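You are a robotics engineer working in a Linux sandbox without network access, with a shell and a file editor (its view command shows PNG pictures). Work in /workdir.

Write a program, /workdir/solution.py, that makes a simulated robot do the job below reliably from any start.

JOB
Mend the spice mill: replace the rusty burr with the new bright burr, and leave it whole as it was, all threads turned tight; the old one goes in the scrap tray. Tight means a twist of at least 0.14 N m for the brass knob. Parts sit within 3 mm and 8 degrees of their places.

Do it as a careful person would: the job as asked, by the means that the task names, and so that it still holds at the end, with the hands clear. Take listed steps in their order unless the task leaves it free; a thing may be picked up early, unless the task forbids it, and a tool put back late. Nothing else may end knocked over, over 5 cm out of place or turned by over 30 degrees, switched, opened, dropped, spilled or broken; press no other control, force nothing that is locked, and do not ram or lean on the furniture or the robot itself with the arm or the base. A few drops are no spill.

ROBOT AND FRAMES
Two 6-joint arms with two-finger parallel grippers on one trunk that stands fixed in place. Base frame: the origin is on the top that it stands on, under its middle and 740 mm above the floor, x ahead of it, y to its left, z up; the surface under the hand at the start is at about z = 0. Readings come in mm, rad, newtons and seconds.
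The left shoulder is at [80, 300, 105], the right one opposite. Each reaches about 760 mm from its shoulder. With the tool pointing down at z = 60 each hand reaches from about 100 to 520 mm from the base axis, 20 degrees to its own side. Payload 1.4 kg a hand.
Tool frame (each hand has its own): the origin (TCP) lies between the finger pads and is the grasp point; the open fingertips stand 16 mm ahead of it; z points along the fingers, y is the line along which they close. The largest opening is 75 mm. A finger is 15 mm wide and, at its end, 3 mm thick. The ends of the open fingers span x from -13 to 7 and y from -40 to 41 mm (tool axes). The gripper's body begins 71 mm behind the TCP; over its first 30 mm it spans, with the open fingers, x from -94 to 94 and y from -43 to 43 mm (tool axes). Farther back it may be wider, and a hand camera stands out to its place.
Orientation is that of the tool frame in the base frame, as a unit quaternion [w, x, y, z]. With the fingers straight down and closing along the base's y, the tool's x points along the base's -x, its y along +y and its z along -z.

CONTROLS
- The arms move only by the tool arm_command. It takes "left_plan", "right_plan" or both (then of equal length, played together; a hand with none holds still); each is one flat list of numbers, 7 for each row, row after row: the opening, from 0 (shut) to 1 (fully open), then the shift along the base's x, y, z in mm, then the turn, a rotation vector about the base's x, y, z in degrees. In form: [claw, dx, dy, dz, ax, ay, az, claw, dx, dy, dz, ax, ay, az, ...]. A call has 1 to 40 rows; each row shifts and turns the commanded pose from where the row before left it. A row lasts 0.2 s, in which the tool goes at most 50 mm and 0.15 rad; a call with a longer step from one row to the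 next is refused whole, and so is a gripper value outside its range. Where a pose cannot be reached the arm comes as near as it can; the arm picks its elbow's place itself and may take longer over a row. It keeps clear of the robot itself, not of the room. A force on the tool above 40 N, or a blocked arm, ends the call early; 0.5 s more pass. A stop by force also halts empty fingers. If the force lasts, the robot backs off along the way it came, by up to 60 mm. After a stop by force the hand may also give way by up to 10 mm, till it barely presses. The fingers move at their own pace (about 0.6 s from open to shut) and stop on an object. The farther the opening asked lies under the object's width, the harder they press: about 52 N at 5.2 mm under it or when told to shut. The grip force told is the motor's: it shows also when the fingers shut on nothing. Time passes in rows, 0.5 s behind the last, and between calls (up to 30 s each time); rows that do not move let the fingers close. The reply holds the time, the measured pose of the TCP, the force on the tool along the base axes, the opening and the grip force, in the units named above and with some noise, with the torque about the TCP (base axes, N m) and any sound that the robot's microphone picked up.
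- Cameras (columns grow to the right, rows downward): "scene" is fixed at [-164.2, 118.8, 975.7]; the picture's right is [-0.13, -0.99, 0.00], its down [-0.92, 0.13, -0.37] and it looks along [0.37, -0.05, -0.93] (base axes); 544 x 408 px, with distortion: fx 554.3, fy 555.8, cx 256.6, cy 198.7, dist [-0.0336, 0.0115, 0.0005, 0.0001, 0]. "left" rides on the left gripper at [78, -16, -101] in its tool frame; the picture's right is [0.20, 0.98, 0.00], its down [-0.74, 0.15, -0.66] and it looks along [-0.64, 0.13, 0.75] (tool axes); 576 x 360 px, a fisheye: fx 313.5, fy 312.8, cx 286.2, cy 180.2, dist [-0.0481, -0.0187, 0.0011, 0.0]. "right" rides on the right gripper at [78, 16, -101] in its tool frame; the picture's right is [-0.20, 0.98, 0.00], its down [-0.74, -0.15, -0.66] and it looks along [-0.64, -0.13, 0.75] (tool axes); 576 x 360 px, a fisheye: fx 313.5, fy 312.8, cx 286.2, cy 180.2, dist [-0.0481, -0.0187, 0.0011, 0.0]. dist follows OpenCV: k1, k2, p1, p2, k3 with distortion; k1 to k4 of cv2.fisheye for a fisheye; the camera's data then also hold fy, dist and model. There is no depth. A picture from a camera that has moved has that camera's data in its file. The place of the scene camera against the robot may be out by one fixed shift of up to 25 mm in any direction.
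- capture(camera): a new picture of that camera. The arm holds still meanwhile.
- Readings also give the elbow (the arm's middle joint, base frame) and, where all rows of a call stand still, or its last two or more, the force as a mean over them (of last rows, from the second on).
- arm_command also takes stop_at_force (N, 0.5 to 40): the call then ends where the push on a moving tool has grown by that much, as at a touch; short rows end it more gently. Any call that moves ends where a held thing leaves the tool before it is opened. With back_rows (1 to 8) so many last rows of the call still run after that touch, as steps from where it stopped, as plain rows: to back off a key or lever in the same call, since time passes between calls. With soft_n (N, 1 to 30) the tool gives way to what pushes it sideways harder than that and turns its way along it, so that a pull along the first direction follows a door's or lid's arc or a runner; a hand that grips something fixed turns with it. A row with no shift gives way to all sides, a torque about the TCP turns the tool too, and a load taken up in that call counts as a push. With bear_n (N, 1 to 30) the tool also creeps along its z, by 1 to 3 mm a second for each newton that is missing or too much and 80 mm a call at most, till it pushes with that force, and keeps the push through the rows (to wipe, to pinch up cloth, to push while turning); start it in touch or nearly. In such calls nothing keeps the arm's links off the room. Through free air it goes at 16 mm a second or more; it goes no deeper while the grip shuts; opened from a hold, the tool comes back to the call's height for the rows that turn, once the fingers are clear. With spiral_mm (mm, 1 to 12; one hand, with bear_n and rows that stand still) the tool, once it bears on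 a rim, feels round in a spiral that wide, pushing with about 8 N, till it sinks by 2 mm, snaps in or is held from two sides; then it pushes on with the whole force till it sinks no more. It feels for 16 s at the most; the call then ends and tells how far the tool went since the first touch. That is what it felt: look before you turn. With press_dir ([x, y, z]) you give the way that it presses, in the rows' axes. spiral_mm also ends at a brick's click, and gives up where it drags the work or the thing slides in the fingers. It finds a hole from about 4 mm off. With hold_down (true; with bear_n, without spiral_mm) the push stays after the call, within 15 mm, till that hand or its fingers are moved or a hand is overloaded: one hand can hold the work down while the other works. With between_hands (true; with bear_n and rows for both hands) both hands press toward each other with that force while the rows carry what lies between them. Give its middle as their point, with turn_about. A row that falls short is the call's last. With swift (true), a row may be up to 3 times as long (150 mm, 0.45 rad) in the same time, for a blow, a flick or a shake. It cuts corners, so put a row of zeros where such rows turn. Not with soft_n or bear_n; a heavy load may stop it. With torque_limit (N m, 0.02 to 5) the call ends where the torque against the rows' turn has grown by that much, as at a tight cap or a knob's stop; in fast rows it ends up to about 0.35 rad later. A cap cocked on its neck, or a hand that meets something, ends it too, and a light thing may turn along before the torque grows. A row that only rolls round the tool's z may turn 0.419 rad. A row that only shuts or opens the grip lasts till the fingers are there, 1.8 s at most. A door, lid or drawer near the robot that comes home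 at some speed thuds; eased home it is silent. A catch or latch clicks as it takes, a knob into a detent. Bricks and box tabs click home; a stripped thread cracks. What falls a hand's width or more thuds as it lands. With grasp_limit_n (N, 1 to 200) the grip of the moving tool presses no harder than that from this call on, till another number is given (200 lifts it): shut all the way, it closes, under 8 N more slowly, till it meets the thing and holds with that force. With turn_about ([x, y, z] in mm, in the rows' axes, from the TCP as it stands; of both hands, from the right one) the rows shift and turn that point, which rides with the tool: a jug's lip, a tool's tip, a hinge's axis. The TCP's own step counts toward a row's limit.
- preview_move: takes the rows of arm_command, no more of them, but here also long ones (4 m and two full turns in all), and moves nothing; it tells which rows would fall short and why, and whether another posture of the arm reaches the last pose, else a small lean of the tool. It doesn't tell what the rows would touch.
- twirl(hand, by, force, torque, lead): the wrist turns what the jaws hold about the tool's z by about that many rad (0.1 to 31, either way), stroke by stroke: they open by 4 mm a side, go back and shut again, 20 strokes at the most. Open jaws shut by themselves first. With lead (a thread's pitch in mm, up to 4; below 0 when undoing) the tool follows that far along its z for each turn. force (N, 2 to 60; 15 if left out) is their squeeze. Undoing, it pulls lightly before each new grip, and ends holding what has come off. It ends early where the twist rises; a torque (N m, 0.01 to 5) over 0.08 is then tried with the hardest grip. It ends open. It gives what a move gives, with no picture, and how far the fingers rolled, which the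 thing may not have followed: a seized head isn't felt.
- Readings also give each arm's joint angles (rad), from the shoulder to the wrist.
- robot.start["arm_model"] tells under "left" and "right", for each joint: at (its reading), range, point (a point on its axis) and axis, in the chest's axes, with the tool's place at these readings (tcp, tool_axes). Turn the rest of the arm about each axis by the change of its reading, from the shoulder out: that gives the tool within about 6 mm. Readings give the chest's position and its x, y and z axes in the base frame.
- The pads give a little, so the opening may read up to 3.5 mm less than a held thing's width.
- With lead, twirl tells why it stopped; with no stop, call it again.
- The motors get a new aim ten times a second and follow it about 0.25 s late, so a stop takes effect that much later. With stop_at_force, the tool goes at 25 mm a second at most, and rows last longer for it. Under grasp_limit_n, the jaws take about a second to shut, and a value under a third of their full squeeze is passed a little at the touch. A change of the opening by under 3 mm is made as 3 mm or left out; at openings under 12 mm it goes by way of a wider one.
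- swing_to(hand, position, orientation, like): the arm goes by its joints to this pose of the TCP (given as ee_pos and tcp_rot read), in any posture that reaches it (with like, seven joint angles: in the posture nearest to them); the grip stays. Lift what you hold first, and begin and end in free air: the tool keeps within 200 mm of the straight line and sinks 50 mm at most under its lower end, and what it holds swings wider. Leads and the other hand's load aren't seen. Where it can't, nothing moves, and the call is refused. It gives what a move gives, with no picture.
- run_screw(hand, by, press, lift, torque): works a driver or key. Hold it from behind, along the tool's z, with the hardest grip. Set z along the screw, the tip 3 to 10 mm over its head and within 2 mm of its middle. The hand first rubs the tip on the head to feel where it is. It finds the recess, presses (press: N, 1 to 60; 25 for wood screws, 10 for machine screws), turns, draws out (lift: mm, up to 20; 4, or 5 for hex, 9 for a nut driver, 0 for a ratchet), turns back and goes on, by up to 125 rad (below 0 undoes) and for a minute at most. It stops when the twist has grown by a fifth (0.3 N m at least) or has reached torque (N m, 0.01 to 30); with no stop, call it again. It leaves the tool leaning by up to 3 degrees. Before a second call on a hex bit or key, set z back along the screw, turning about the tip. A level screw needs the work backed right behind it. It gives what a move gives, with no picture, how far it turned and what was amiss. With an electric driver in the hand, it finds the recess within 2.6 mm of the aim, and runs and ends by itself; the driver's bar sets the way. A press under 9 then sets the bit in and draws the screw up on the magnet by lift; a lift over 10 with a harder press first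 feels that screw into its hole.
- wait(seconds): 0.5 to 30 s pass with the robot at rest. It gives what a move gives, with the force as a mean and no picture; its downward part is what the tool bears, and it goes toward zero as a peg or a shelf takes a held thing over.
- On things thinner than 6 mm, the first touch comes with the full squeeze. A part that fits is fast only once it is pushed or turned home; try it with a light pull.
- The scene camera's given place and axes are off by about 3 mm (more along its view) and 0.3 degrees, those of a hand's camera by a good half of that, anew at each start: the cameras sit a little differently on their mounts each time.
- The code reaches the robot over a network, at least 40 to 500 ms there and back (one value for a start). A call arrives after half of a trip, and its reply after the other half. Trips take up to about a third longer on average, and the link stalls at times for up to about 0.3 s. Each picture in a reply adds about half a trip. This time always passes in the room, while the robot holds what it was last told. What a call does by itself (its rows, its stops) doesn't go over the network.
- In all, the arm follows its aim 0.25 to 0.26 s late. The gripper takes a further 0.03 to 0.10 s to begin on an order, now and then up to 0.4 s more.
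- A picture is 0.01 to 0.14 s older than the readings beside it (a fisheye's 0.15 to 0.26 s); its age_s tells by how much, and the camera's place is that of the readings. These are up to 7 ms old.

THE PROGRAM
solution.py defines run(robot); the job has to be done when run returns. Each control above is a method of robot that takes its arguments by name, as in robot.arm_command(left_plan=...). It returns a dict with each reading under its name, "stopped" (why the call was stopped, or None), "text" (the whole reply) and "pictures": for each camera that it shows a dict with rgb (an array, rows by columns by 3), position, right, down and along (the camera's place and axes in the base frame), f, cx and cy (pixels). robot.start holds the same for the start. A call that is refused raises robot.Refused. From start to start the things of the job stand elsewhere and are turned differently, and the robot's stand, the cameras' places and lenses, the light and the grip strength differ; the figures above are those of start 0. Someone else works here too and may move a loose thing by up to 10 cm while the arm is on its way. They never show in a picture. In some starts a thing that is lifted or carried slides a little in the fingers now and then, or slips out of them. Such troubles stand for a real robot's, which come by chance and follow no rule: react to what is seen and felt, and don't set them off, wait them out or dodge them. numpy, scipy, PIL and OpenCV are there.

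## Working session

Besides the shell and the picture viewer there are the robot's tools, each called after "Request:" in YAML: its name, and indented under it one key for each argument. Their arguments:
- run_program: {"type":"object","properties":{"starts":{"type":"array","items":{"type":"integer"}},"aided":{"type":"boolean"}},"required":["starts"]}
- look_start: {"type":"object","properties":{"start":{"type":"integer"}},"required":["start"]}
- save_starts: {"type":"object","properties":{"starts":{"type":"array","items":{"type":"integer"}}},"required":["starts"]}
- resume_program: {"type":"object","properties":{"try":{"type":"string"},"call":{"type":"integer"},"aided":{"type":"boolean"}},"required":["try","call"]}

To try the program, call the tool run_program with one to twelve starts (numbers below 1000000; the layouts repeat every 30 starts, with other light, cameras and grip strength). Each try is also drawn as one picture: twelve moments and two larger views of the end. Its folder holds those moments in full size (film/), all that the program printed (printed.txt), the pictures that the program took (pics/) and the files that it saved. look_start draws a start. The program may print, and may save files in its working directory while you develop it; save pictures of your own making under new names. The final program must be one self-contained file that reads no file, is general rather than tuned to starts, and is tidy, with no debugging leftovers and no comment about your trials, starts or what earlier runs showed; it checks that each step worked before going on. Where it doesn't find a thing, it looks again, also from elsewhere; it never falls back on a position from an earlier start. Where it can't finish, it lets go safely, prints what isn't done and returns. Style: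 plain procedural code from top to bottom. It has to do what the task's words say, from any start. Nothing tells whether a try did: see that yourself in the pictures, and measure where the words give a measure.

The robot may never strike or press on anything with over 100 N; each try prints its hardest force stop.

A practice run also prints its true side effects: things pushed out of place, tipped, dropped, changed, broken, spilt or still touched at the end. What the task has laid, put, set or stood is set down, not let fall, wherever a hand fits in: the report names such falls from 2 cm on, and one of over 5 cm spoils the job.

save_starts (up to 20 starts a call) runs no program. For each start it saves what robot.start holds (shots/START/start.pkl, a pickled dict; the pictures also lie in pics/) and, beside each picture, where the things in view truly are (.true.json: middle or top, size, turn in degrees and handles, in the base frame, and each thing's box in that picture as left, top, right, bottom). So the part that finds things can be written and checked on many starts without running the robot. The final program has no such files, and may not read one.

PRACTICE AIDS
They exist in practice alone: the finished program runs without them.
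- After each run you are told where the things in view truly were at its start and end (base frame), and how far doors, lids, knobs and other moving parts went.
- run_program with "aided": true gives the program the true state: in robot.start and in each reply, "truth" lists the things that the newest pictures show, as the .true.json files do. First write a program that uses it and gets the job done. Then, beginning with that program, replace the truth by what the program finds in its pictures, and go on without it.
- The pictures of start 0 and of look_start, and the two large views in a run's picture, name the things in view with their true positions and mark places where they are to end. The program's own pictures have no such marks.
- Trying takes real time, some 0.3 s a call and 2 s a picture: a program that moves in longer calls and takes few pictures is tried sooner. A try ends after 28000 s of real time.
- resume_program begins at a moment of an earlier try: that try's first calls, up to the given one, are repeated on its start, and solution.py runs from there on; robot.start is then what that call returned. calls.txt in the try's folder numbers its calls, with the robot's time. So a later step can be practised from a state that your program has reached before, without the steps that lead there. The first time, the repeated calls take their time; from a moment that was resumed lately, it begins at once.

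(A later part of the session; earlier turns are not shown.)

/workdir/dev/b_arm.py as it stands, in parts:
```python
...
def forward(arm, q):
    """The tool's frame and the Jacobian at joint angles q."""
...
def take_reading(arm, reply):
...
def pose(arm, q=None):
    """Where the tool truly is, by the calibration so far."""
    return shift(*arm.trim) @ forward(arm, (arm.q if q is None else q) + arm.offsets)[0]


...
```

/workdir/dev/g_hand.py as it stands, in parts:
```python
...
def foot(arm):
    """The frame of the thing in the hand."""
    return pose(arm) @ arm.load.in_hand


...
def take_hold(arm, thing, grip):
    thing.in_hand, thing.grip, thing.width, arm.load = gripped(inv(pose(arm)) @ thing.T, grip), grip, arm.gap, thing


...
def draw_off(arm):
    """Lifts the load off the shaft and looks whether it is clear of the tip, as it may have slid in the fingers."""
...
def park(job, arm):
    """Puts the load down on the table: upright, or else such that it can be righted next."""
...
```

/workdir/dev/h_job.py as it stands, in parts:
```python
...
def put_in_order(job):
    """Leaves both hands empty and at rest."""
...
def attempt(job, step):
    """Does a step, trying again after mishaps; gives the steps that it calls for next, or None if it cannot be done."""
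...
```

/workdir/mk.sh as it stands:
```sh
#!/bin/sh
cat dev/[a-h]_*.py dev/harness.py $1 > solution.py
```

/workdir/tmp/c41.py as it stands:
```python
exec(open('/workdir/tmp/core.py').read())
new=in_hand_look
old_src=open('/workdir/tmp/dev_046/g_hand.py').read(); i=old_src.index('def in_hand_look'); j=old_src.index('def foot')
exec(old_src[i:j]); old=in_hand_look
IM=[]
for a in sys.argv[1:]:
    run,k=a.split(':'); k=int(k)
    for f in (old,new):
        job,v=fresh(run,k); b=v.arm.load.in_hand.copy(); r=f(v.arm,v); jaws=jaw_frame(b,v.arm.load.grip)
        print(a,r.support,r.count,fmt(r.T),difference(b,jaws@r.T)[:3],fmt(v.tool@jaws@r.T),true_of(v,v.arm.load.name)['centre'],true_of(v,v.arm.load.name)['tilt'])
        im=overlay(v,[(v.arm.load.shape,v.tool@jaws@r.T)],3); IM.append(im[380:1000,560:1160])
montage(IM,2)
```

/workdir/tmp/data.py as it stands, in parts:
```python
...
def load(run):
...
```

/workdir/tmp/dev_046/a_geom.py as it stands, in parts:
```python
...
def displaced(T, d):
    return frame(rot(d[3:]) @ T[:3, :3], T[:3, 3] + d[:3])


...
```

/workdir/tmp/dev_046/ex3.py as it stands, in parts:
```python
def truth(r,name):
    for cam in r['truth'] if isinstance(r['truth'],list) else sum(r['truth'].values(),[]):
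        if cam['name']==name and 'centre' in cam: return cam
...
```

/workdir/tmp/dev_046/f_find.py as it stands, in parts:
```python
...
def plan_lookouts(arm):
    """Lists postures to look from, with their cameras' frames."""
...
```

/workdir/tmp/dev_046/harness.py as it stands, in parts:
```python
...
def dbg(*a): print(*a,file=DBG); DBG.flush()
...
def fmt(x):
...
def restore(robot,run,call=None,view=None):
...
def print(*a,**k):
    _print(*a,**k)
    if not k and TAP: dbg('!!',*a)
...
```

View /workdir/tmp/m.png

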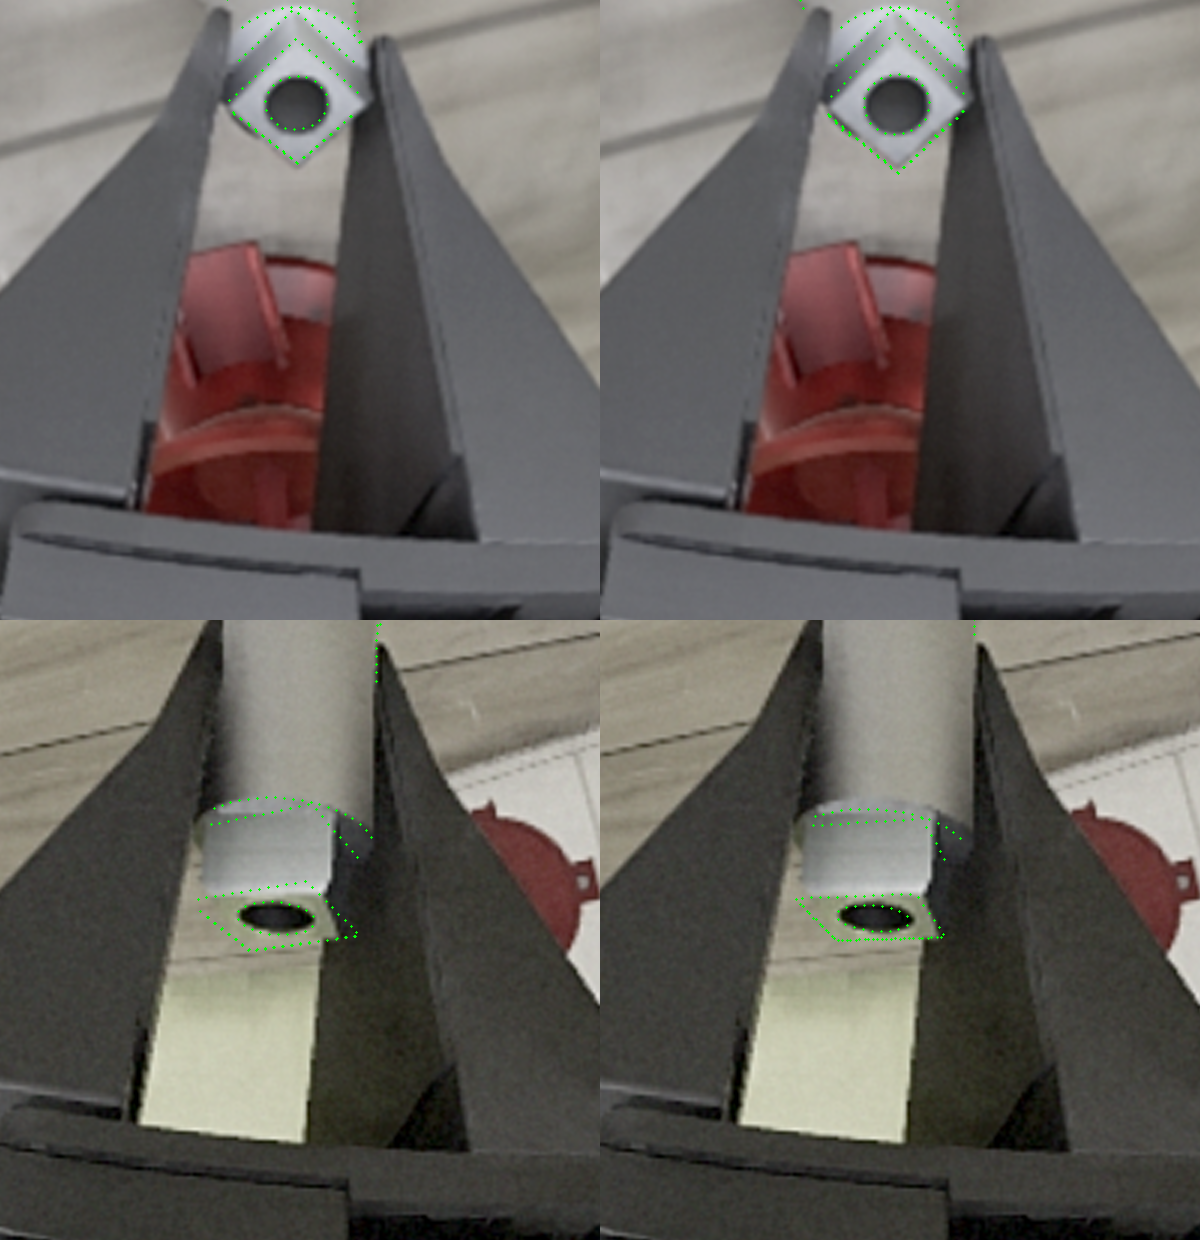

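```bash
cd /workdir && sed -i 's/IM.append(im\[380:1000,560:1160\])/IM.append(im[100:900,560:1160])/' tmp/c41.py && python3 tmp/c41.py 043_start389:29 && grep -n "in_hand_look\|thread_burr\|bright\|foot" runs/043_start389/dbg.txt | head -20
cat > dev/ex19.py <<'E'
def main(robot):
    job=restore(robot,'046_start433',call=150)
    V=pickle.load(open('/workdir/runs/046_start433/views.pkl','rb'))
    job=restore(robot,'046_start433',view=len(V)-1)
    for a in job.arms: plan_lookouts(a); take_reading(a,robot.start)
    arm=job.arms[0]; rusty=job.things.rusty
    L=pickle.load(open('/workdir/runs/046_start433/log.pkl','rb'))[1]
    for nm,kw,r in L[int(V[-1]['tag'][1:]):165]:
        for row in np.reshape(kw.get('left_plan',[]),(-1,7)) if nm=='arm_command' else []: arm.aim=displaced(arm.aim,np.r_[row[1:4],np.radians(row[4:])])
    arm.opening=0; take_hold(arm,rusty,rusty.grips[0]); dbg(fmt(foot(arm)))
    try: draw_off(arm)
    except Trouble as e: print(e)
    print(fmt(foot(arm)),truth('rusty'),arm.gap)
    if arm.load.mounted: put_in_order(job)
    else: park(job,arm)
    attempt(job,scrap_rusty_burr); put_in_order(job)
E
./mk.sh dev/ex19.py
```

```text
043_start389:29 0.5363321799307958 289 <-4.3 -0.2 -44.2 y127.3 t1.0> [ 3.03 -0.16 -4.89] <207.6 49.5 147.7 y94.9 t0.6> [207.0, 44.0, 183.0] 1
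043_start389:29 0.4708171206225681 257 <-3.2 0.2 -47.1 y116.8 t3.5> [ 2.81  0.19 -1.83] <208.7 49.3 144.8 y84.4 t4.5> [207.0, 44.0, 183.0] 1
7:#33 t85 > find(bright burr (view2 view3 view4 view5))
12: #110 in_hand_look(left view16) = fit<1.7 0.0 -12.5 y1.0 t0.8> s0.87 n233 
22: #134 in_hand_look(left view21) = fit<1.0 0.1 -3.7 y0.7 t4.2> s0.75 n217 
34: #159 in_hand_look(left view26) = fit<-2.6 -0.1 -49.6 y-22.7 t0.1> s0.64 n295 
39:#170 choose_grasp(bright burr ( ) (18 12 24 30) <lambda> None) = left c1.8 [ 43 133  48] [-145.   18.] TRUE [44.0, 130.0, 36.0] y74.0 t0
40:#170 t428 > take(bright burr left c1.8 [ 43 133  48] [-145.   18.])
42: #173 relocate(bright burr view28) = True TRUE [44.0, 130.0, 36.0] y74.0 t0
44:#182 t450 > thread_burr(left 90.42)
45: #184 in_hand_look(left view29) = fit<-4.3 -0.2 -44.2 y127.3 t1.0> s0.54 n289 
46:#190 < thread_burr = <237.6 29.1 84.2 y143.2 t164.1> 
47:   foot <233.0 30.9 116.3 y90.3 t0.2> TRUE [236.0, 30.0, 150.0] y165.0 t2
49:   foot <231.4 30.5 44.2 y90.4 t1.0> TRUE [235.0, 30.0, 78.0] y165.0 t1
50:#202 spot_on_shaft(bright burr (view30 view31)) = <234.5 31.0 44.0 y77.5 t0.0> TRUE [235.0, 30.0, 78.0] y165.0 t0 score 0.87 
57:#214 in_hand_look(left view33) = fit<1.5 0.2 -4.8 y-0.9 t0.9> s0.70 n215 
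66: #241 in_hand_look(left view37) = fit<-1.5 0.1 -11.7 y28.3 t1.4> s0.84 n243 
```

View /workdir/tmp/m.png

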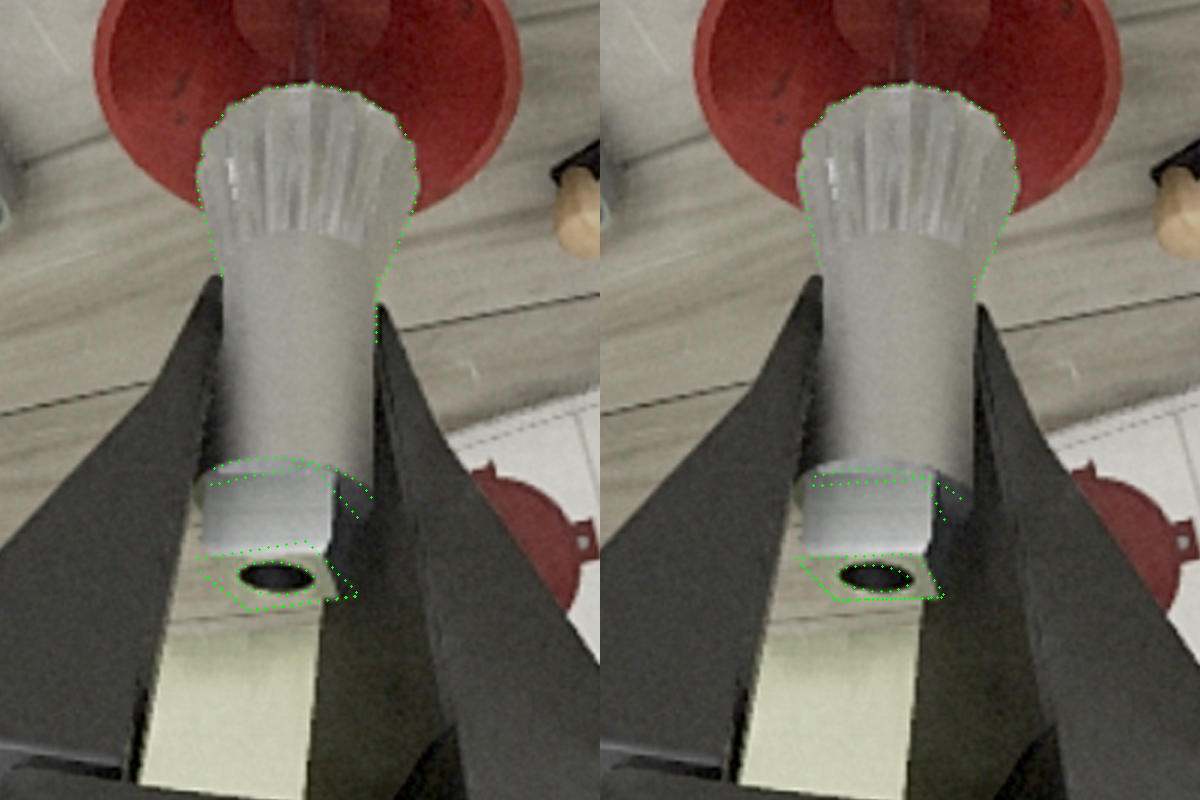

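Request:
resume_program:
  try: "046_start433"
  call: 165
  aided: true

```text
start 433: the program ran to its end; ended at 541 s after 42 calls; force stops 0; side effects: none; picture: runs/048_start433/film.png
truly, at the start (base frame, mm): bright burr middle [289.0, 57.0, 36.0], turned 107.0 degrees; mill crank middle [185.0, 45.0, 123.0], turned -90.0 degrees; brass knob middle [185.0, 80.0, 124.0], turned -90.0 degrees; rusty burr middle [185.0, 80.0, 78.0], turned -90.0 degrees; scrap tray top [190.0, -120.0, 4.0], turned -90.0 degrees; mill leaflet middle [487.0, 117.0, 133.0], turned -78.0 degrees; scrap tray middle [190.0, -120.0, 13.0], turned -90.0 degrees
truly, at the end (base frame, mm): bright burr middle [289.0, 57.0, 36.0], turned 107.0 degrees; mill crank middle [282.0, 389.0, 21.0], turned 22.0 degrees; brass knob middle [256.0, 216.0, 10.0], turned -143.0 degrees; rusty burr middle [186.0, -120.0, 40.0], turned -36.0 degrees; scrap tray top [190.0, -120.0, 4.0], turned -90.0 degrees; scrap tray middle [190.0, -120.0, 13.0], turned -90.0 degrees; mill leaflet middle [487.0, 117.0, 133.0], turned -78.0 degrees
the rusty burr has slid down in the fingers
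<195.6 79.9 100.7 y-74.4 t1.7> TRUE [185.0, 81.0, 138.0] y-74.0 t2 14.7
```

```bash
cd /workdir && cat > dev/ex19.py <<'E'
def main(robot):
    V=pickle.load(open('/workdir/runs/046_start433/views.pkl','rb'))
    job=restore(robot,'046_start433',view=len(V)-1)
    for a in job.arms: plan_lookouts(a); take_reading(a,robot.start)
    arm=job.arms[0]; rusty=job.things.rusty
    arm.aim=forward(arm,arm.q)[0]; arm.opening=0
    rusty.T,rusty.last_seen,rusty.mounted=None,pose(arm)[:3,3],False
    print(attempt(job,put_in_order), attempt(job,scrap_rusty_burr)); put_in_order(job)
E
./mk.sh dev/ex19.py
```

```text
(no output)
```

Request:
resume_program:
  try: "046_start433"
  call: 167
  aided: true

```text
start 433: the program ran to its end; ended at 509 s after 34 calls; force stops 0; side effects: none; picture: runs/049_start433/film.png
truly, at the start (base frame, mm): bright burr middle [289.0, 57.0, 36.0], turned 107.0 degrees; mill crank middle [185.0, 45.0, 123.0], turned -90.0 degrees; brass knob middle [185.0, 80.0, 124.0], turned -90.0 degrees; rusty burr middle [185.0, 80.0, 78.0], turned -90.0 degrees; scrap tray top [190.0, -120.0, 4.0], turned -90.0 degrees; mill leaflet middle [487.0, 117.0, 133.0], turned -78.0 degrees; scrap tray middle [190.0, -120.0, 13.0], turned -90.0 degrees
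truly, at the end (base frame, mm): bright burr middle [289.0, 57.0, 36.0], turned 107.0 degrees; mill crank middle [282.0, 389.0, 21.0], turned 22.0 degrees; brass knob middle [256.0, 216.0, 10.0], turned -143.0 degrees; rusty burr middle [187.0, -123.0, 40.0], turned -67.0 degrees; scrap tray top [190.0, -120.0, 4.0], turned -90.0 degrees; scrap tray middle [190.0, -120.0, 13.0], turned -90.0 degrees; mill leaflet middle [487.0, 117.0, 133.0], turned -78.0 degrees
[] []
```

```bash
cd /workdir && cut -c1-170 runs/049_start433/dbg.txt; grep -c swing runs/049_start433/calls.txt; python3 - <<'E'
import pickle
s,L=pickle.load(open('/workdir/runs/049_start433/log.pkl','rb'))
for i,(nm,kw,r) in enumerate(L[:8]): print(i+1,nm,r.get('left_joint angles'),r.get('left_ee_pos'),[l[-90:] for l in r.get('text','').split('\n') if 'reach' in l])
E
```

```text
== put_in_order at call 0
#0 t447 > put_in_order()
== scrap_rusty_burr at call 3
#3 t456 > find(rusty burr)
 #5 spot_lying(view0 rusty burr None) = <198.9 -113.4 0.2 y145.4 t0.3> TRUE [190.0, -116.0, 40.0] y-35.0 t0 score 0.72 [0.72 0.37]
 #7 spot_lying(view1 rusty burr [ 198.99 -113.26    0.  ]) = <201.3 -115.7 1.5 y54.4 t0.3> TRUE [190.0, -116.0, 40.0] y-35.0 t0 score 0.67 [0.67 0.41]
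#7 t467 > find_tray()
 #9 spot_tray(view2 None) = <201.8 -121.3 0.0 y90.5 t0.0>  score 0.80 
 #11 spot_tray(view3 [ 201.84 -121.34    0.  ]) = <197.1 -119.8 0.0 y91.4 t0.0>  score 0.57 
#14 choose_grasp(rusty burr ( ) (20 15 25 30) serves None) = right c1.3 [ 201 -116   52] [21.4 20. ] TRUE [190.0, -116.0, 40.0] y-35.0 t0
#14 t478 > take(rusty burr right c1.3 [ 201 -116   52] [21.4 20. ])
  #17 spot_lying(view4 rusty burr [ 201.46 -115.55   39.75]) = <204.0 -112.6 3.4 y55.9 t0.1> TRUE [190.0, -116.0, 40.0] y-35.0 t0 score 0.75 [0.75 0.46]
 #17 relocate(rusty burr view4) = True TRUE [190.0, -116.0, 40.0] y-35.0 t0
#22 < take = True TRUE [189.0, -117.0, 40.0] y-45.0 t1
#23 t492 > set_down(right <197.1 -119.8 4.0 y33.3 t0.0>)
 #25 in_hand_look(right view5) = fit<-4.7 -0.3 -47.1 y36.1 t0.7> s0.59 n310 
 #28 lower(right <197.1 -119.8 4.0 y33.3 t0.0>) = 2.12 
  #31 spot_lying(view6 rusty burr [ 196.88 -120.79   39.75]) = <197.6 -123.3 3.1 y25.2 t0.4> TRUE [187.0, -123.0, 40.0] y-67.0 t0 score 0.72 [0.72 0.39]
 #31 relocate(rusty burr view6) = True TRUE [187.0, -123.0, 40.0] y-67.0 t0
!! [] []
#31 t502 > put_in_order()
END 34 509.4 cpu 10.327466759
0
1 arm_command [1.281, 0.632, 0.0, 1.196, 1.178, 1.857, 1.047] [195.4, -118.4, 69.2] []
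2 arm_command [1.281, 0.614, 0.0, 1.196, 1.171, 1.861, 1.047] [196.9, -120.0, 76.3] []
3 arm_command [-0.466, -0.642, 0.0, 1.883, 1.419, 1.518, -0.005] [194.5, 358.2, 219.2] []
4 arm_command [-0.466, -0.642, 0.0, 1.885, 1.419, 1.518, -0.007] [194.2, 358.2, 218.7] []
5 capture None None []
6 arm_command [-0.468, -0.642, 0.0, 1.887, 1.421, 1.518, -0.007] [194.0, 358.1, 218.4] []
7 capture None None []
8 arm_command [-0.468, -0.642, 0.0, 1.888, 1.421, 1.518, -0.007] [193.7, 358.1, 218.0] []
```

View /workdir/runs/046_start422/film.png

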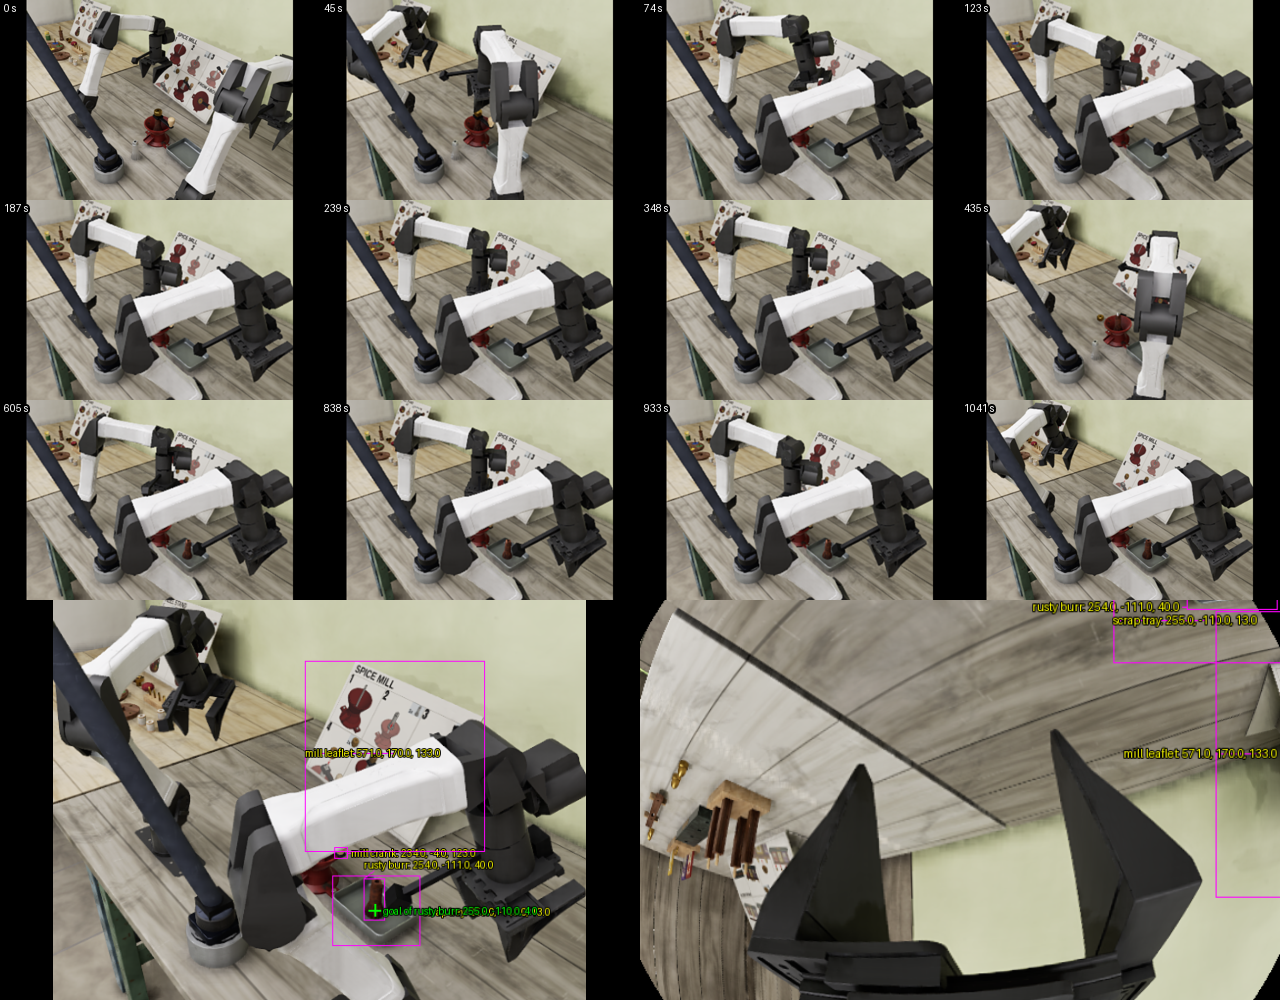

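Request:
resume_program:
  try: "046_start433"
  call: 169
  aided: true

```text
start 433: the program ran to its end; ended at 514 s after 37 calls; force stops 0; side effects: none; picture: runs/050_start433/film.png
truly, at the start (base frame, mm): bright burr middle [289.0, 57.0, 36.0], turned 107.0 degrees; mill crank middle [185.0, 45.0, 123.0], turned -90.0 degrees; brass knob middle [185.0, 80.0, 124.0], turned -90.0 degrees; rusty burr middle [185.0, 80.0, 78.0], turned -90.0 degrees; scrap tray top [190.0, -120.0, 4.0], turned -90.0 degrees; mill leaflet middle [487.0, 117.0, 133.0], turned -78.0 degrees; scrap tray middle [190.0, -120.0, 13.0], turned -90.0 degrees
truly, at the end (base frame, mm): bright burr middle [289.0, 57.0, 36.0], turned 107.0 degrees; mill crank middle [282.0, 389.0, 21.0], turned 22.0 degrees; brass knob middle [256.0, 216.0, 10.0], turned -143.0 degrees; rusty burr middle [193.0, -121.0, 40.0], turned -27.0 degrees; scrap tray top [190.0, -120.0, 4.0], turned -90.0 degrees; scrap tray middle [190.0, -120.0, 13.0], turned -90.0 degrees; mill leaflet middle [487.0, 117.0, 133.0], turned -78.0 degrees
[] []
```

```bash
cd /workdir && cat > tmp/c42.py <<'E'
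import pickle,sys
s,L=pickle.load(open(f'/workdir/runs/{sys.argv[1]}/log.pkl','rb'))
print(s['left_joint angles'],s['left_ee_pos'])
for i,(nm,kw,r) in enumerate(L[:8]): print(i+1,nm,r.get('left_joint angles'),r.get('left_ee_pos'),[l[-90:] for l in r.get('text','').split('\n') if 'reach' in l])
E
python3 tmp/c42.py 050_start433
```

```text
[1.281, 0.613, 0.0, 1.196, 1.173, 1.861, 1.047] [196.3, -119.8, 77.6]
1 arm_command [1.281, 0.611, 0.0, 1.196, 1.171, 1.864, 1.047] [197.7, -120.0, 77.8] []
2 arm_command [1.279, 0.611, 0.0, 1.196, 1.171, 1.864, 1.047] [198.2, -119.9, 77.9] []
3 arm_command [-0.468, -0.632, 0.0, 1.904, 1.405, 1.539, -0.014] [194.8, 363.1, 212.6] []
4 arm_command [-0.468, -0.632, 0.0, 1.906, 1.405, 1.539, -0.014] [194.5, 362.9, 212.1] []
5 capture None None []
6 arm_command [-0.468, -0.632, 0.0, 1.908, 1.405, 1.539, -0.014] [194.3, 362.7, 211.7] []
7 capture None None []
8 arm_command [-0.468, -0.632, 0.0, 1.909, 1.407, 1.539, -0.014] [194.1, 362.6, 211.3] []
```

Request:
resume_program:
  try: "046_start433"
  call: 171
  aided: true

```text
start 433: the program ran to its end; ended at 559 s after 42 calls; force stops 0; side effects: none; picture: runs/051_start433/film.png
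truly, at the start (base frame, mm): bright burr middle [289.0, 57.0, 36.0], turned 107.0 degrees; mill crank middle [185.0, 45.0, 123.0], turned -90.0 degrees; brass knob middle [185.0, 80.0, 124.0], turned -90.0 degrees; rusty burr middle [185.0, 80.0, 78.0], turned -90.0 degrees; scrap tray top [190.0, -120.0, 4.0], turned -90.0 degrees; mill leaflet middle [487.0, 117.0, 133.0], turned -78.0 degrees; scrap tray middle [190.0, -120.0, 13.0], turned -90.0 degrees
truly, at the end (base frame, mm): bright burr middle [289.0, 57.0, 36.0], turned 107.0 degrees; mill crank middle [282.0, 389.0, 21.0], turned 22.0 degrees; brass knob middle [256.0, 216.0, 10.0], turned -143.0 degrees; rusty burr middle [188.0, -121.0, 40.0], turned -101.0 degrees; scrap tray top [190.0, -120.0, 4.0], turned -90.0 degrees; scrap tray middle [190.0, -120.0, 13.0], turned -90.0 degrees; mill leaflet middle [487.0, 117.0, 133.0], turned -78.0 degrees
[] []
```

```bash
cd /workdir && python3 tmp/c42.py 051_start433; cut -c1-150 runs/051_start433/dbg.txt | head -20
```

```text
[1.122, 0.154, 0.0, 1.375, 1.539, 1.758, 0.374] [194.2, 54.8, 193.6]
1 arm_command [1.122, 0.154, 0.0, 1.375, 1.541, 1.758, 0.374] [194.2, 54.9, 193.6] ['n: row 1 (row 1: joint 4 at its end (1 is at the shoulder); short by 4.0 mm and 0.017 rad)']
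2 swing_to [1.126, 0.154, 0.0, 1.375, 1.508, 1.758, 0.377] [197.0, 47.3, 192.9] []
3 arm_command [1.124, 0.154, 0.0, 1.375, 1.499, 1.756, 0.377] [198.4, 45.2, 192.5] []
4 arm_command [-0.452, -0.642, 0.0, 1.944, 1.403, 1.562, -0.017] [189.6, 362.3, 203.3] []
5 arm_command [0.876, 0.017, 0.0, 1.492, 1.372, 1.536, 1.161] [222.9, 32.3, 208.2] []
6 arm_command [0.874, 0.017, 0.0, 1.494, 1.372, 1.534, 1.159] [223.1, 32.7, 208.2] []
7 capture None None []
8 arm_command [0.52, -0.171, 0.0, 1.651, 1.384, 1.555, 1.918] [292.9, 116.0, 220.8] []
== put_in_order at call 0
#0 t449 > put_in_order()
== scrap_rusty_burr at call 4
#4 t458 > find(rusty burr)
 #13 spot_on_shaft(rusty burr (view2 view3)) = <193.2 82.1 42.0 y27.3 t0.0> TRUE [185.0, 80.0, 78.0] y-149.0 t0 score 0.77 
 #13 spot_in_mill(rusty burr (view0 view1 view2 view3)) = <192.5 82.0 42.2 y28.4 t0.3> TRUE [185.0, 80.0, 78.0] y-149.0 t0 score 0.52 [0.52]
#13 t479 > find_tray()
 #16 spot_tray(view4 None) = <200.4 -118.2 0.0 y91.4 t0.0>  score 0.74 
 #18 spot_tray(view5 [ 200.36 -118.21    0.  ]) = <199.9 -117.4 0.0 y92.3 t0.0>  score 0.65 
#18 choose_grasp(rusty burr ( ) (20 15 25 30) serves None) = left c1.8 [193  82  90] [-60.  20.] TRUE [185.0, 80.0, 78.0] y-149.0 t0
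#18 t508 > take(rusty burr left c1.8 [193  82  90] [-60.  20.])
#28 < take = True TRUE [184.0, 80.0, 78.0] y-149.0 t0
#30 in_hand_look(left view7) = fit<-1.7 -0.3 -48.7 y90.9 t0.5> s0.66 n293 
#30 t534 > set_down(left <200.2 -117.7 4.2 y79.5 t0.8>)
 #32 in_hand_look(left view8) = fit<-0.0 -0.3 -48.0 y90.9 t0.5> s0.64 n293 
 #36 lower(left <200.2 -117.7 4.2 y79.5 t0.8>) = 3.24 
  #39 spot_lying(view9 rusty burr [ 198.6  -117.84   39.75]) = <198.0 -117.5 5.9 y78.4 t0.8> TRUE [188.0, -121.0, 40.0] y-101.0 t0 score 0.76 [0.76 0.
 #39 relocate(rusty burr view9) = True TRUE [188.0, -121.0, 40.0] y-101.0 t0
!! [] []
#39 t550 > put_in_order()
```

```bash
cd /workdir && ./mk.sh && python3 -c "import ast;ast.parse(open('solution.py').read())"
```

```text
(no output)
```

Request:
run_program:
  starts: [436,437,438,439,440,441,442,443,444,445,446,447]
  aided: true

```text
start 436: the program ran to its end; ended at 1128 s after 401 calls; force stops 0; side effects: none; picture: runs/052_start436/film.png
truly, at the start (base frame, mm): bright burr middle [337.0, 192.0, 36.0], turned -127.0 degrees; mill crank middle [235.0, -5.0, 123.0], turned -90.0 degrees; brass knob middle [235.0, 30.0, 124.0], turned -90.0 degrees; rusty burr middle [235.0, 30.0, 78.0], turned -90.0 degrees; scrap tray top [279.0, -93.0, 4.0], turned 117.0 degrees; scrap tray middle [279.0, -93.0, 13.0], turned 117.0 degrees; mill leaflet middle [518.0, -6.0, 133.0], turned -94.0 degrees
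truly, at the end (base frame, mm): bright burr middle [236.0, 30.0, 78.0], turned 178.0 degrees; mill crank middle [235.0, -5.0, 123.0], turned -92.0 degrees; brass knob middle [235.0, 30.0, 124.0], turned -103.0 degrees; rusty burr middle [277.0, -96.0, 40.0], turned -144.0 degrees; scrap tray top [279.0, -93.0, 4.0], turned 117.0 degrees; scrap tray middle [279.0, -93.0, 13.0], turned 117.0 degrees
The mill is mended.

start 437: the program ran to its end; ended at 942 s after 369 calls; force stops 0; side effects: none; picture: runs/052_start437/film.png
truly, at the start (base frame, mm): bright burr middle [228.0, 140.0, 36.0], turned -116.0 degrees; mill crank middle [235.0, -55.0, 123.0], turned -90.0 degrees; brass knob middle [235.0, -20.0, 124.0], turned -90.0 degrees; rusty burr middle [235.0, -20.0, 78.0], turned -90.0 degrees; scrap tray top [198.0, -157.0, 4.0], turned 95.0 degrees; scrap tray middle [198.0, -157.0, 13.0], turned 95.0 degrees; mill leaflet middle [528.0, 83.0, 133.0], turned -73.0 degrees
truly, at the end (base frame, mm): bright burr middle [235.0, -19.0, 78.0], turned -89.0 degrees; mill crank middle [236.0, -55.0, 123.0], turned -90.0 degrees; brass knob middle [235.0, -20.0, 124.0], turned -60.0 degrees; rusty burr middle [198.0, -157.0, 40.0], turned -173.0 degrees; scrap tray top [198.0, -157.0, 4.0], turned 95.0 degrees; scrap tray middle [198.0, -157.0, 13.0], turned 95.0 degrees
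The mill is mended.

start 438: the program ran to its end; ended at 962 s after 342 calls; force stops 0; side effects: none; picture: runs/052_start438/film.png
truly, at the start (base frame, mm): bright burr middle [297.0, 73.0, 36.0], turned 78.0 degrees; mill crank middle [185.0, 45.0, 123.0], turned -90.0 degrees; brass knob middle [185.0, 80.0, 124.0], turned -90.0 degrees; rusty burr middle [185.0, 80.0, 78.0], turned -90.0 degrees; scrap tray top [190.0, -120.0, 4.0], turned -90.0 degrees; mill leaflet middle [489.0, -39.0, 133.0], turned -86.0 degrees; scrap tray middle [190.0, -120.0, 13.0], turned -90.0 degrees
truly, at the end (base frame, mm): bright burr middle [185.0, 80.0, 78.0], turned 3.0 degrees; mill crank middle [187.0, 45.0, 123.0], turned -88.0 degrees; brass knob middle [185.0, 80.0, 124.0], turned -79.0 degrees; rusty burr middle [193.0, -119.0, 40.0], turned -38.0 degrees; scrap tray top [190.0, -120.0, 4.0], turned -90.0 degrees; scrap tray middle [190.0, -120.0, 13.0], turned -90.0 degrees
The mill is mended.

start 439: the program ran to its end; ended at 916 s after 352 calls; force stops 0; side effects: none; picture: runs/052_start439/film.png
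truly, at the start (base frame, mm): bright burr middle [79.0, 120.0, 36.0], turned -71.0 degrees; mill crank middle [235.0, 45.0, 123.0], turned -90.0 degrees; brass knob middle [235.0, 80.0, 124.0], turned -90.0 degrees; rusty burr middle [235.0, 80.0, 78.0], turned -90.0 degrees; scrap tray top [240.0, -120.0, 4.0], turned -90.0 degrees; mill leaflet middle [518.0, 58.0, 133.0], turned -107.0 degrees; scrap tray middle [240.0, -120.0, 13.0], turned -90.0 degrees
truly, at the end (base frame, mm): bright burr middle [235.0, 80.0, 78.0], turned -88.0 degrees; mill crank middle [237.0, 45.0, 123.0], turned -89.0 degrees; brass knob middle [235.0, 80.0, 124.0], turned -58.0 degrees; rusty burr middle [245.0, -124.0, 40.0], turned -54.0 degrees; scrap tray top [240.0, -120.0, 4.0], turned -90.0 degrees; scrap tray middle [240.0, -120.0, 13.0], turned -90.0 degrees
The mill is mended.

start 440: the program ran to its end; ended at 950 s after 352 calls; force stops 0; side effects: none; picture: runs/052_start440/film.png
truly, at the start (base frame, mm): bright burr middle [312.0, 240.0, 36.0], turned 52.0 degrees; mill crank middle [185.0, -55.0, 123.0], turned -90.0 degrees; brass knob middle [185.0, -20.0, 124.0], turned -90.0 degrees; rusty burr middle [185.0, -20.0, 78.0], turned -90.0 degrees; scrap tray top [196.0, -136.0, 4.0], turned 9.0 degrees; mill leaflet middle [496.0, -75.0, 133.0], turned -84.0 degrees; scrap tray middle [196.0, -136.0, 13.0], turned 9.0 degrees
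truly, at the end (base frame, mm): bright burr middle [185.0, -20.0, 78.0], turned 2.0 degrees; mill crank middle [187.0, -55.0, 123.0], turned -88.0 degrees; brass knob middle [185.0, -20.0, 124.0], turned -72.0 degrees; rusty burr middle [193.0, -135.0, 40.0], turned -41.0 degrees; scrap tray top [196.0, -136.0, 4.0], turned 9.0 degrees; scrap tray middle [196.0, -136.0, 13.0], turned 9.0 degrees; mill leaflet middle [496.0, -75.0, 133.0], turned -84.0 degrees
The mill is mended.

start 441: the program ran to its end; ended at 1026 s after 383 calls; force stops 0; side effects: none; picture: runs/052_start441/film.png
truly, at the start (base frame, mm): bright burr middle [121.0, 53.0, 36.0], turned 96.0 degrees; mill crank middle [235.0, -5.0, 123.0], turned -90.0 degrees; brass knob middle [235.0, 30.0, 124.0], turned -90.0 degrees; rusty burr middle [235.0, 30.0, 78.0], turned -90.0 degrees; scrap tray top [240.0, -170.0, 4.0], turned -90.0 degrees; scrap tray middle [240.0, -170.0, 13.0], turned -90.0 degrees; mill leaflet middle [533.0, -11.0, 133.0], turned -75.0 degrees
truly, at the end (base frame, mm): bright burr middle [235.0, 31.0, 78.0], turned 88.0 degrees; mill crank middle [234.0, -5.0, 123.0], turned -92.0 degrees; brass knob middle [235.0, 30.0, 124.0], turned -96.0 degrees; rusty burr middle [243.0, -168.0, 40.0], turned -35.0 degrees; scrap tray top [240.0, -170.0, 4.0], turned -90.0 degrees; scrap tray middle [240.0, -170.0, 13.0], turned -90.0 degrees
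fit crank: the crank slipped out of the fingers
The mill is mended.

start 442: the program ran to its end; ended at 1048 s after 355 calls; force stops 0; side effects: none; picture: runs/052_start442/film.png
truly, at the start (base frame, mm): bright burr middle [247.0, 168.0, 36.0], turned -33.0 degrees; mill crank middle [235.0, -5.0, 123.0], turned -90.0 degrees; brass knob middle [235.0, 30.0, 124.0], turned -90.0 degrees; rusty burr middle [235.0, 30.0, 78.0], turned -90.0 degrees; scrap tray top [240.0, -170.0, 4.0], turned -90.0 degrees; scrap tray middle [240.0, -170.0, 13.0], turned -90.0 degrees; mill leaflet middle [607.0, 75.0, 133.0], turned -87.0 degrees
truly, at the end (base frame, mm): bright burr middle [236.0, 30.0, 78.0], turned -1.0 degrees; mill crank middle [235.0, -5.0, 123.0], turned -91.0 degrees; brass knob middle [235.0, 30.0, 124.0], turned -14.0 degrees; rusty burr middle [243.0, -171.0, 40.0], turned -29.0 degrees; scrap tray top [240.0, -170.0, 4.0], turned -90.0 degrees; scrap tray middle [240.0, -170.0, 13.0], turned -90.0 degrees
The mill is mended.

start 443: the program ran to its end; ended at 978 s after 388 calls; force stops 0; side effects: none; picture: runs/052_start443/film.png
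truly, at the start (base frame, mm): bright burr middle [116.0, 83.0, 36.0], turned 159.0 degrees; mill crank middle [235.0, -5.0, 123.0], turned -90.0 degrees; brass knob middle [235.0, 30.0, 124.0], turned -90.0 degrees; rusty burr middle [235.0, 30.0, 78.0], turned -90.0 degrees; scrap tray top [271.0, -108.0, 4.0], turned 115.0 degrees; mill leaflet middle [500.0, 129.0, 133.0], turned -101.0 degrees; scrap tray middle [271.0, -108.0, 13.0], turned 115.0 degrees
truly, at the end (base frame, mm): bright burr middle [235.0, 30.0, 78.0], turned 178.0 degrees; mill crank middle [234.0, -5.0, 123.0], turned -92.0 degrees; brass knob middle [235.0, 30.0, 124.0], turned -178.0 degrees; rusty burr middle [274.0, -106.0, 40.0], turned 5.0 degrees; scrap tray top [271.0, -108.0, 4.0], turned 115.0 degrees; scrap tray middle [271.0, -108.0, 13.0], turned 115.0 degrees; mill leaflet middle [500.0, 129.0, 133.0], turned -101.0 degrees
The mill is mended.

start 444: the program ran to its end; ended at 973 s after 390 calls; force stops 0; side effects: none; picture: runs/052_start444/film.png
truly, at the start (base frame, mm): bright burr middle [340.0, 133.0, 36.0], turned 100.0 degrees; mill crank middle [235.0, -5.0, 123.0], turned -90.0 degrees; brass knob middle [235.0, 30.0, 124.0], turned -90.0 degrees; rusty burr middle [235.0, 30.0, 78.0], turned -90.0 degrees; scrap tray top [285.0, -91.0, 4.0], turned -58.0 degrees; mill leaflet middle [543.0, 163.0, 133.0], turned -82.0 degrees; scrap tray middle [285.0, -91.0, 13.0], turned -58.0 degrees
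truly, at the end (base frame, mm): bright burr middle [235.0, 30.0, 78.0], turned 88.0 degrees; mill crank middle [234.0, -5.0, 123.0], turned -92.0 degrees; brass knob middle [235.0, 30.0, 124.0], turned -165.0 degrees; rusty burr middle [293.0, -94.0, 40.0], turned -177.0 degrees; scrap tray top [285.0, -91.0, 4.0], turned -58.0 degrees; scrap tray middle [285.0, -91.0, 13.0], turned -58.0 degrees; mill leaflet middle [543.0, 163.0, 133.0], turned -82.0 degrees
fit burr: the bright burr slipped out of the fingers
The mill is mended.

start 445: the program ran to its end; ended at 912 s after 348 calls; force stops 0; side effects: none; picture: runs/052_start445/film.png
truly, at the start (base frame, mm): bright burr middle [160.0, 93.0, 36.0], turned -67.0 degrees; mill crank middle [235.0, 45.0, 123.0], turned -90.0 degrees; brass knob middle [235.0, 80.0, 124.0], turned -90.0 degrees; rusty burr middle [235.0, 80.0, 78.0], turned -90.0 degrees; scrap tray top [167.0, -41.0, 4.0], turned 120.0 degrees; mill leaflet middle [539.0, -40.0, 133.0], turned -81.0 degrees; scrap tray middle [167.0, -41.0, 13.0], turned 120.0 degrees
truly, at the end (base frame, mm): bright burr middle [235.0, 80.0, 78.0], turned -92.0 degrees; mill crank middle [234.0, 45.0, 123.0], turned -92.0 degrees; brass knob middle [235.0, 80.0, 124.0], turned -69.0 degrees; rusty burr middle [167.0, -42.0, 40.0], turned -27.0 degrees; scrap tray top [167.0, -41.0, 4.0], turned 120.0 degrees; scrap tray middle [167.0, -41.0, 13.0], turned 120.0 degrees
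The mill is mended.

start 446: the program ran to its end; ended at 882 s after 352 calls; force stops 0; side effects: none; picture: runs/052_start446/film.png
truly, at the start (base frame, mm): bright burr middle [333.0, 8.0, 36.0], turned -116.0 degrees; mill crank middle [235.0, -5.0, 123.0], turned -90.0 degrees; brass knob middle [235.0, 30.0, 124.0], turned -90.0 degrees; rusty burr middle [235.0, 30.0, 78.0], turned -90.0 degrees; scrap tray top [240.0, -170.0, 4.0], turned -90.0 degrees; scrap tray middle [240.0, -170.0, 13.0], turned -90.0 degrees; mill leaflet middle [577.0, 24.0, 133.0], turned -104.0 degrees
truly, at the end (base frame, mm): bright burr middle [235.0, 30.0, 78.0], turned -92.0 degrees; mill crank middle [234.0, -5.0, 123.0], turned -92.0 degrees; brass knob middle [235.0, 30.0, 124.0], turned -74.0 degrees; rusty burr middle [244.0, -171.0, 40.0], turned -30.0 degrees; scrap tray top [240.0, -170.0, 4.0], turned -90.0 degrees; scrap tray middle [240.0, -170.0, 13.0], turned -90.0 degrees
The mill is mended.

start 447: the program ran to its end; ended at 927 s after 350 calls; force stops 0; side effects: none; picture: runs/052_start447/film.png
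truly, at the start (base frame, mm): bright burr middle [205.0, 184.0, 36.0], turned -99.0 degrees; mill crank middle [235.0, 45.0, 123.0], turned -90.0 degrees; brass knob middle [235.0, 80.0, 124.0], turned -90.0 degrees; rusty burr middle [235.0, 80.0, 78.0], turned -90.0 degrees; scrap tray top [207.0, -37.0, 4.0], turned -24.0 degrees; mill leaflet middle [574.0, 27.0, 133.0], turned -78.0 degrees; scrap tray middle [207.0, -37.0, 13.0], turned -24.0 degrees
truly, at the end (base frame, mm): bright burr middle [235.0, 80.0, 78.0], turned -91.0 degrees; mill crank middle [235.0, 45.0, 123.0], turned -91.0 degrees; brass knob middle [235.0, 80.0, 124.0], turned -41.0 degrees; rusty burr middle [208.0, -34.0, 40.0], turned -89.0 degrees; scrap tray top [207.0, -37.0, 4.0], turned -23.0 degrees; scrap tray middle [207.0, -37.0, 13.0], turned -23.0 degrees
The mill is mended.
```

```bash
cd /workdir && python3 - <<'E'
import pickle,glob,re,numpy as np
for d in sorted(glob.glob('runs/052_*')+glob.glob('runs/046_*')+glob.glob('runs/045_*')):
    s,L=pickle.load(open(d+'/log.pkl','rb')); T={}
    for nm,kw,r in L:
        for t in r.get('truth') or []:
            if 'centre' in t: T[t['name']]=t
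    txt=open(d+'/dbg.txt').read()
    looks=re.findall(r'^#\d+ in_hand_look\(\w+ view\d+\) = fit<(\S+) \S+ (\S+) \S+ (\S+)> (s\S+)',txt,re.M) if '052' in d else ''
    print(d[5:],[(n.split()[1][:5],t['centre'][2],t['tilt']) for n,t in T.items() if n.split()[0] in('bright','brass') or 'crank' in n],[' '.join(l) for l in looks[:2]])
E
```

```text
045_start412 [('burr', 78.0, 0), ('crank', 123.0, 4), ('knob', 124.0, 0)] []
045_start413 [('burr', 78.0, 0), ('crank', 123.0, 4), ('knob', 124.0, 0)] []
045_start414 [('burr', 78.0, 0), ('crank', 123.0, 4), ('knob', 124.0, 0)] []
045_start415 [('burr', 78.0, 0), ('crank', 123.0, 4), ('knob', 124.0, 0)] []
045_start416 [('burr', 78.0, 0), ('crank', 123.0, 4), ('knob', 124.0, 0)] []
045_start417 [('burr', 78.0, 0), ('crank', 123.0, 4), ('knob', 124.0, 0)] []
045_start418 [('burr', 78.0, 0), ('crank', 123.0, 4), ('knob', 124.0, 0)] []
045_start419 [('burr', 78.0, 0), ('crank', 123.0, 4), ('knob', 124.0, 0)] []
045_start421 [('burr', 78.0, 0), ('crank', 123.0, 4), ('knob', 124.0, 0)] []
045_start424 [('burr', 78.0, 0), ('crank', 123.0, 4), ('knob', 124.0, 0)] []
045_start431 [('burr', 78.0, 0), ('crank', 123.0, 4), ('knob', 124.0, 0)] []
045_start432 [('burr', 78.0, 0), ('crank', 123.0, 4), ('knob', 124.0, 0)] []
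046_start420 [('burr', 78.0, 0), ('crank', 123.0, 4), ('knob', 124.0, 0)] []
046_start422 [('burr', 78.0, 0), ('crank', 123.0, 4), ('knob', 124.0, 0)] []
046_start423 [('burr', 78.0, 0), ('crank', 123.0, 4), ('knob', 124.0, 0)] []
046_start425 [('burr', 78.0, 0), ('crank', 123.0, 4), ('knob', 124.0, 0)] []
046_start426 [('burr', 78.0, 0), ('crank', 123.0, 4), ('knob', 124.0, 0)] []
046_start427 [('burr', 78.0, 0), ('crank', 123.0, 4), ('knob', 124.0, 0)] []
046_start428 [('burr', 78.0, 0), ('crank', 123.0, 4), ('knob', 124.0, 0)] []
046_start429 [('burr', 78.0, 0), ('crank', 123.0, 4), ('knob', 124.0, 0)] []
046_start430 [('burr', 78.0, 0), ('crank', 123.0, 4), ('knob', 124.0, 0)] []
046_start433 [('burr', 36.0, 0), ('crank', 21.0, 0), ('knob', 10.0, 0)] []
046_start434 [('burr', 78.0, 0), ('crank', 123.0, 4), ('knob', 124.0, 0)] []
046_start435 [('burr', 78.0, 0), ('crank', 123.0, 4), ('knob', 124.0, 0)] []
052_start436 [('burr', 78.0, 0), ('crank', 123.0, 4), ('knob', 124.0, 0)] ['1.5 -4.6 t3.6 s0.71', '-0.3 -48.5 t1.0 s0.64']
052_start437 [('burr', 78.0, 0), ('crank', 123.0, 4), ('knob', 124.0, 0)] ['2.3 -2.5 t4.0 s0.71', '2.3 -48.7 t0.4 s0.61']
052_start438 [('burr', 78.0, 0), ('crank', 123.0, 4), ('knob', 124.0, 0)] ['2.2 -4.3 t2.8 s0.68', '-1.1 -48.8 t0.6 s0.61']
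052_start439 [('burr', 78.0, 0), ('crank', 123.0, 4), ('knob', 124.0, 0)] ['3.5 -3.1 t3.0 s0.76', '-0.7 -49.8 t0.4 s0.64']
052_start440 [('burr', 78.0, 0), ('crank', 123.0, 4), ('knob', 124.0, 0)] ['0.7 -3.6 t4.3 s0.75', '-0.0 -48.6 t0.4 s0.65']
052_start441 [('burr', 78.0, 0), ('crank', 123.0, 4), ('knob', 124.0, 0)] ['0.9 -4.1 t3.5 s0.74', '-1.1 -48.6 t0.2 s0.64']
052_start442 [('burr', 78.0, 0), ('crank', 123.0, 4), ('knob', 124.0, 0)] ['4.8 -4.5 t2.7 s0.75', '1.5 -48.9 t0.5 s0.66']
052_start443 [('burr', 78.0, 0), ('crank', 123.0, 4), ('knob', 124.0, 0)] ['0.7 -4.3 t3.2 s0.69', '-1.9 -48.6 t0.4 s0.64']
052_start444 [('burr', 78.0, 0), ('crank', 123.0, 4), ('knob', 124.0, 0)] ['1.4 -3.2 t3.4 s0.72', '-1.6 -48.5 t0.7 s0.63']
052_start445 [('burr', 78.0, 0), ('crank', 123.0, 4), ('knob', 124.0, 0)] ['4.1 -6.5 t2.5 s0.68', '-1.5 -48.6 t0.8 s0.68']
052_start446 [('burr', 78.0, 0), ('crank', 123.0, 4), ('knob', 124.0, 0)] ['1.5 -6.2 t3.1 s0.68', '-0.9 -47.8 t0.4 s0.60']
052_start447 [('burr', 78.0, 0), ('crank', 123.0, 4), ('knob', 124.0, 0)] ['2.2 -5.9 t2.9 s0.72', '0.2 -48.1 t0.3 s0.62']
```

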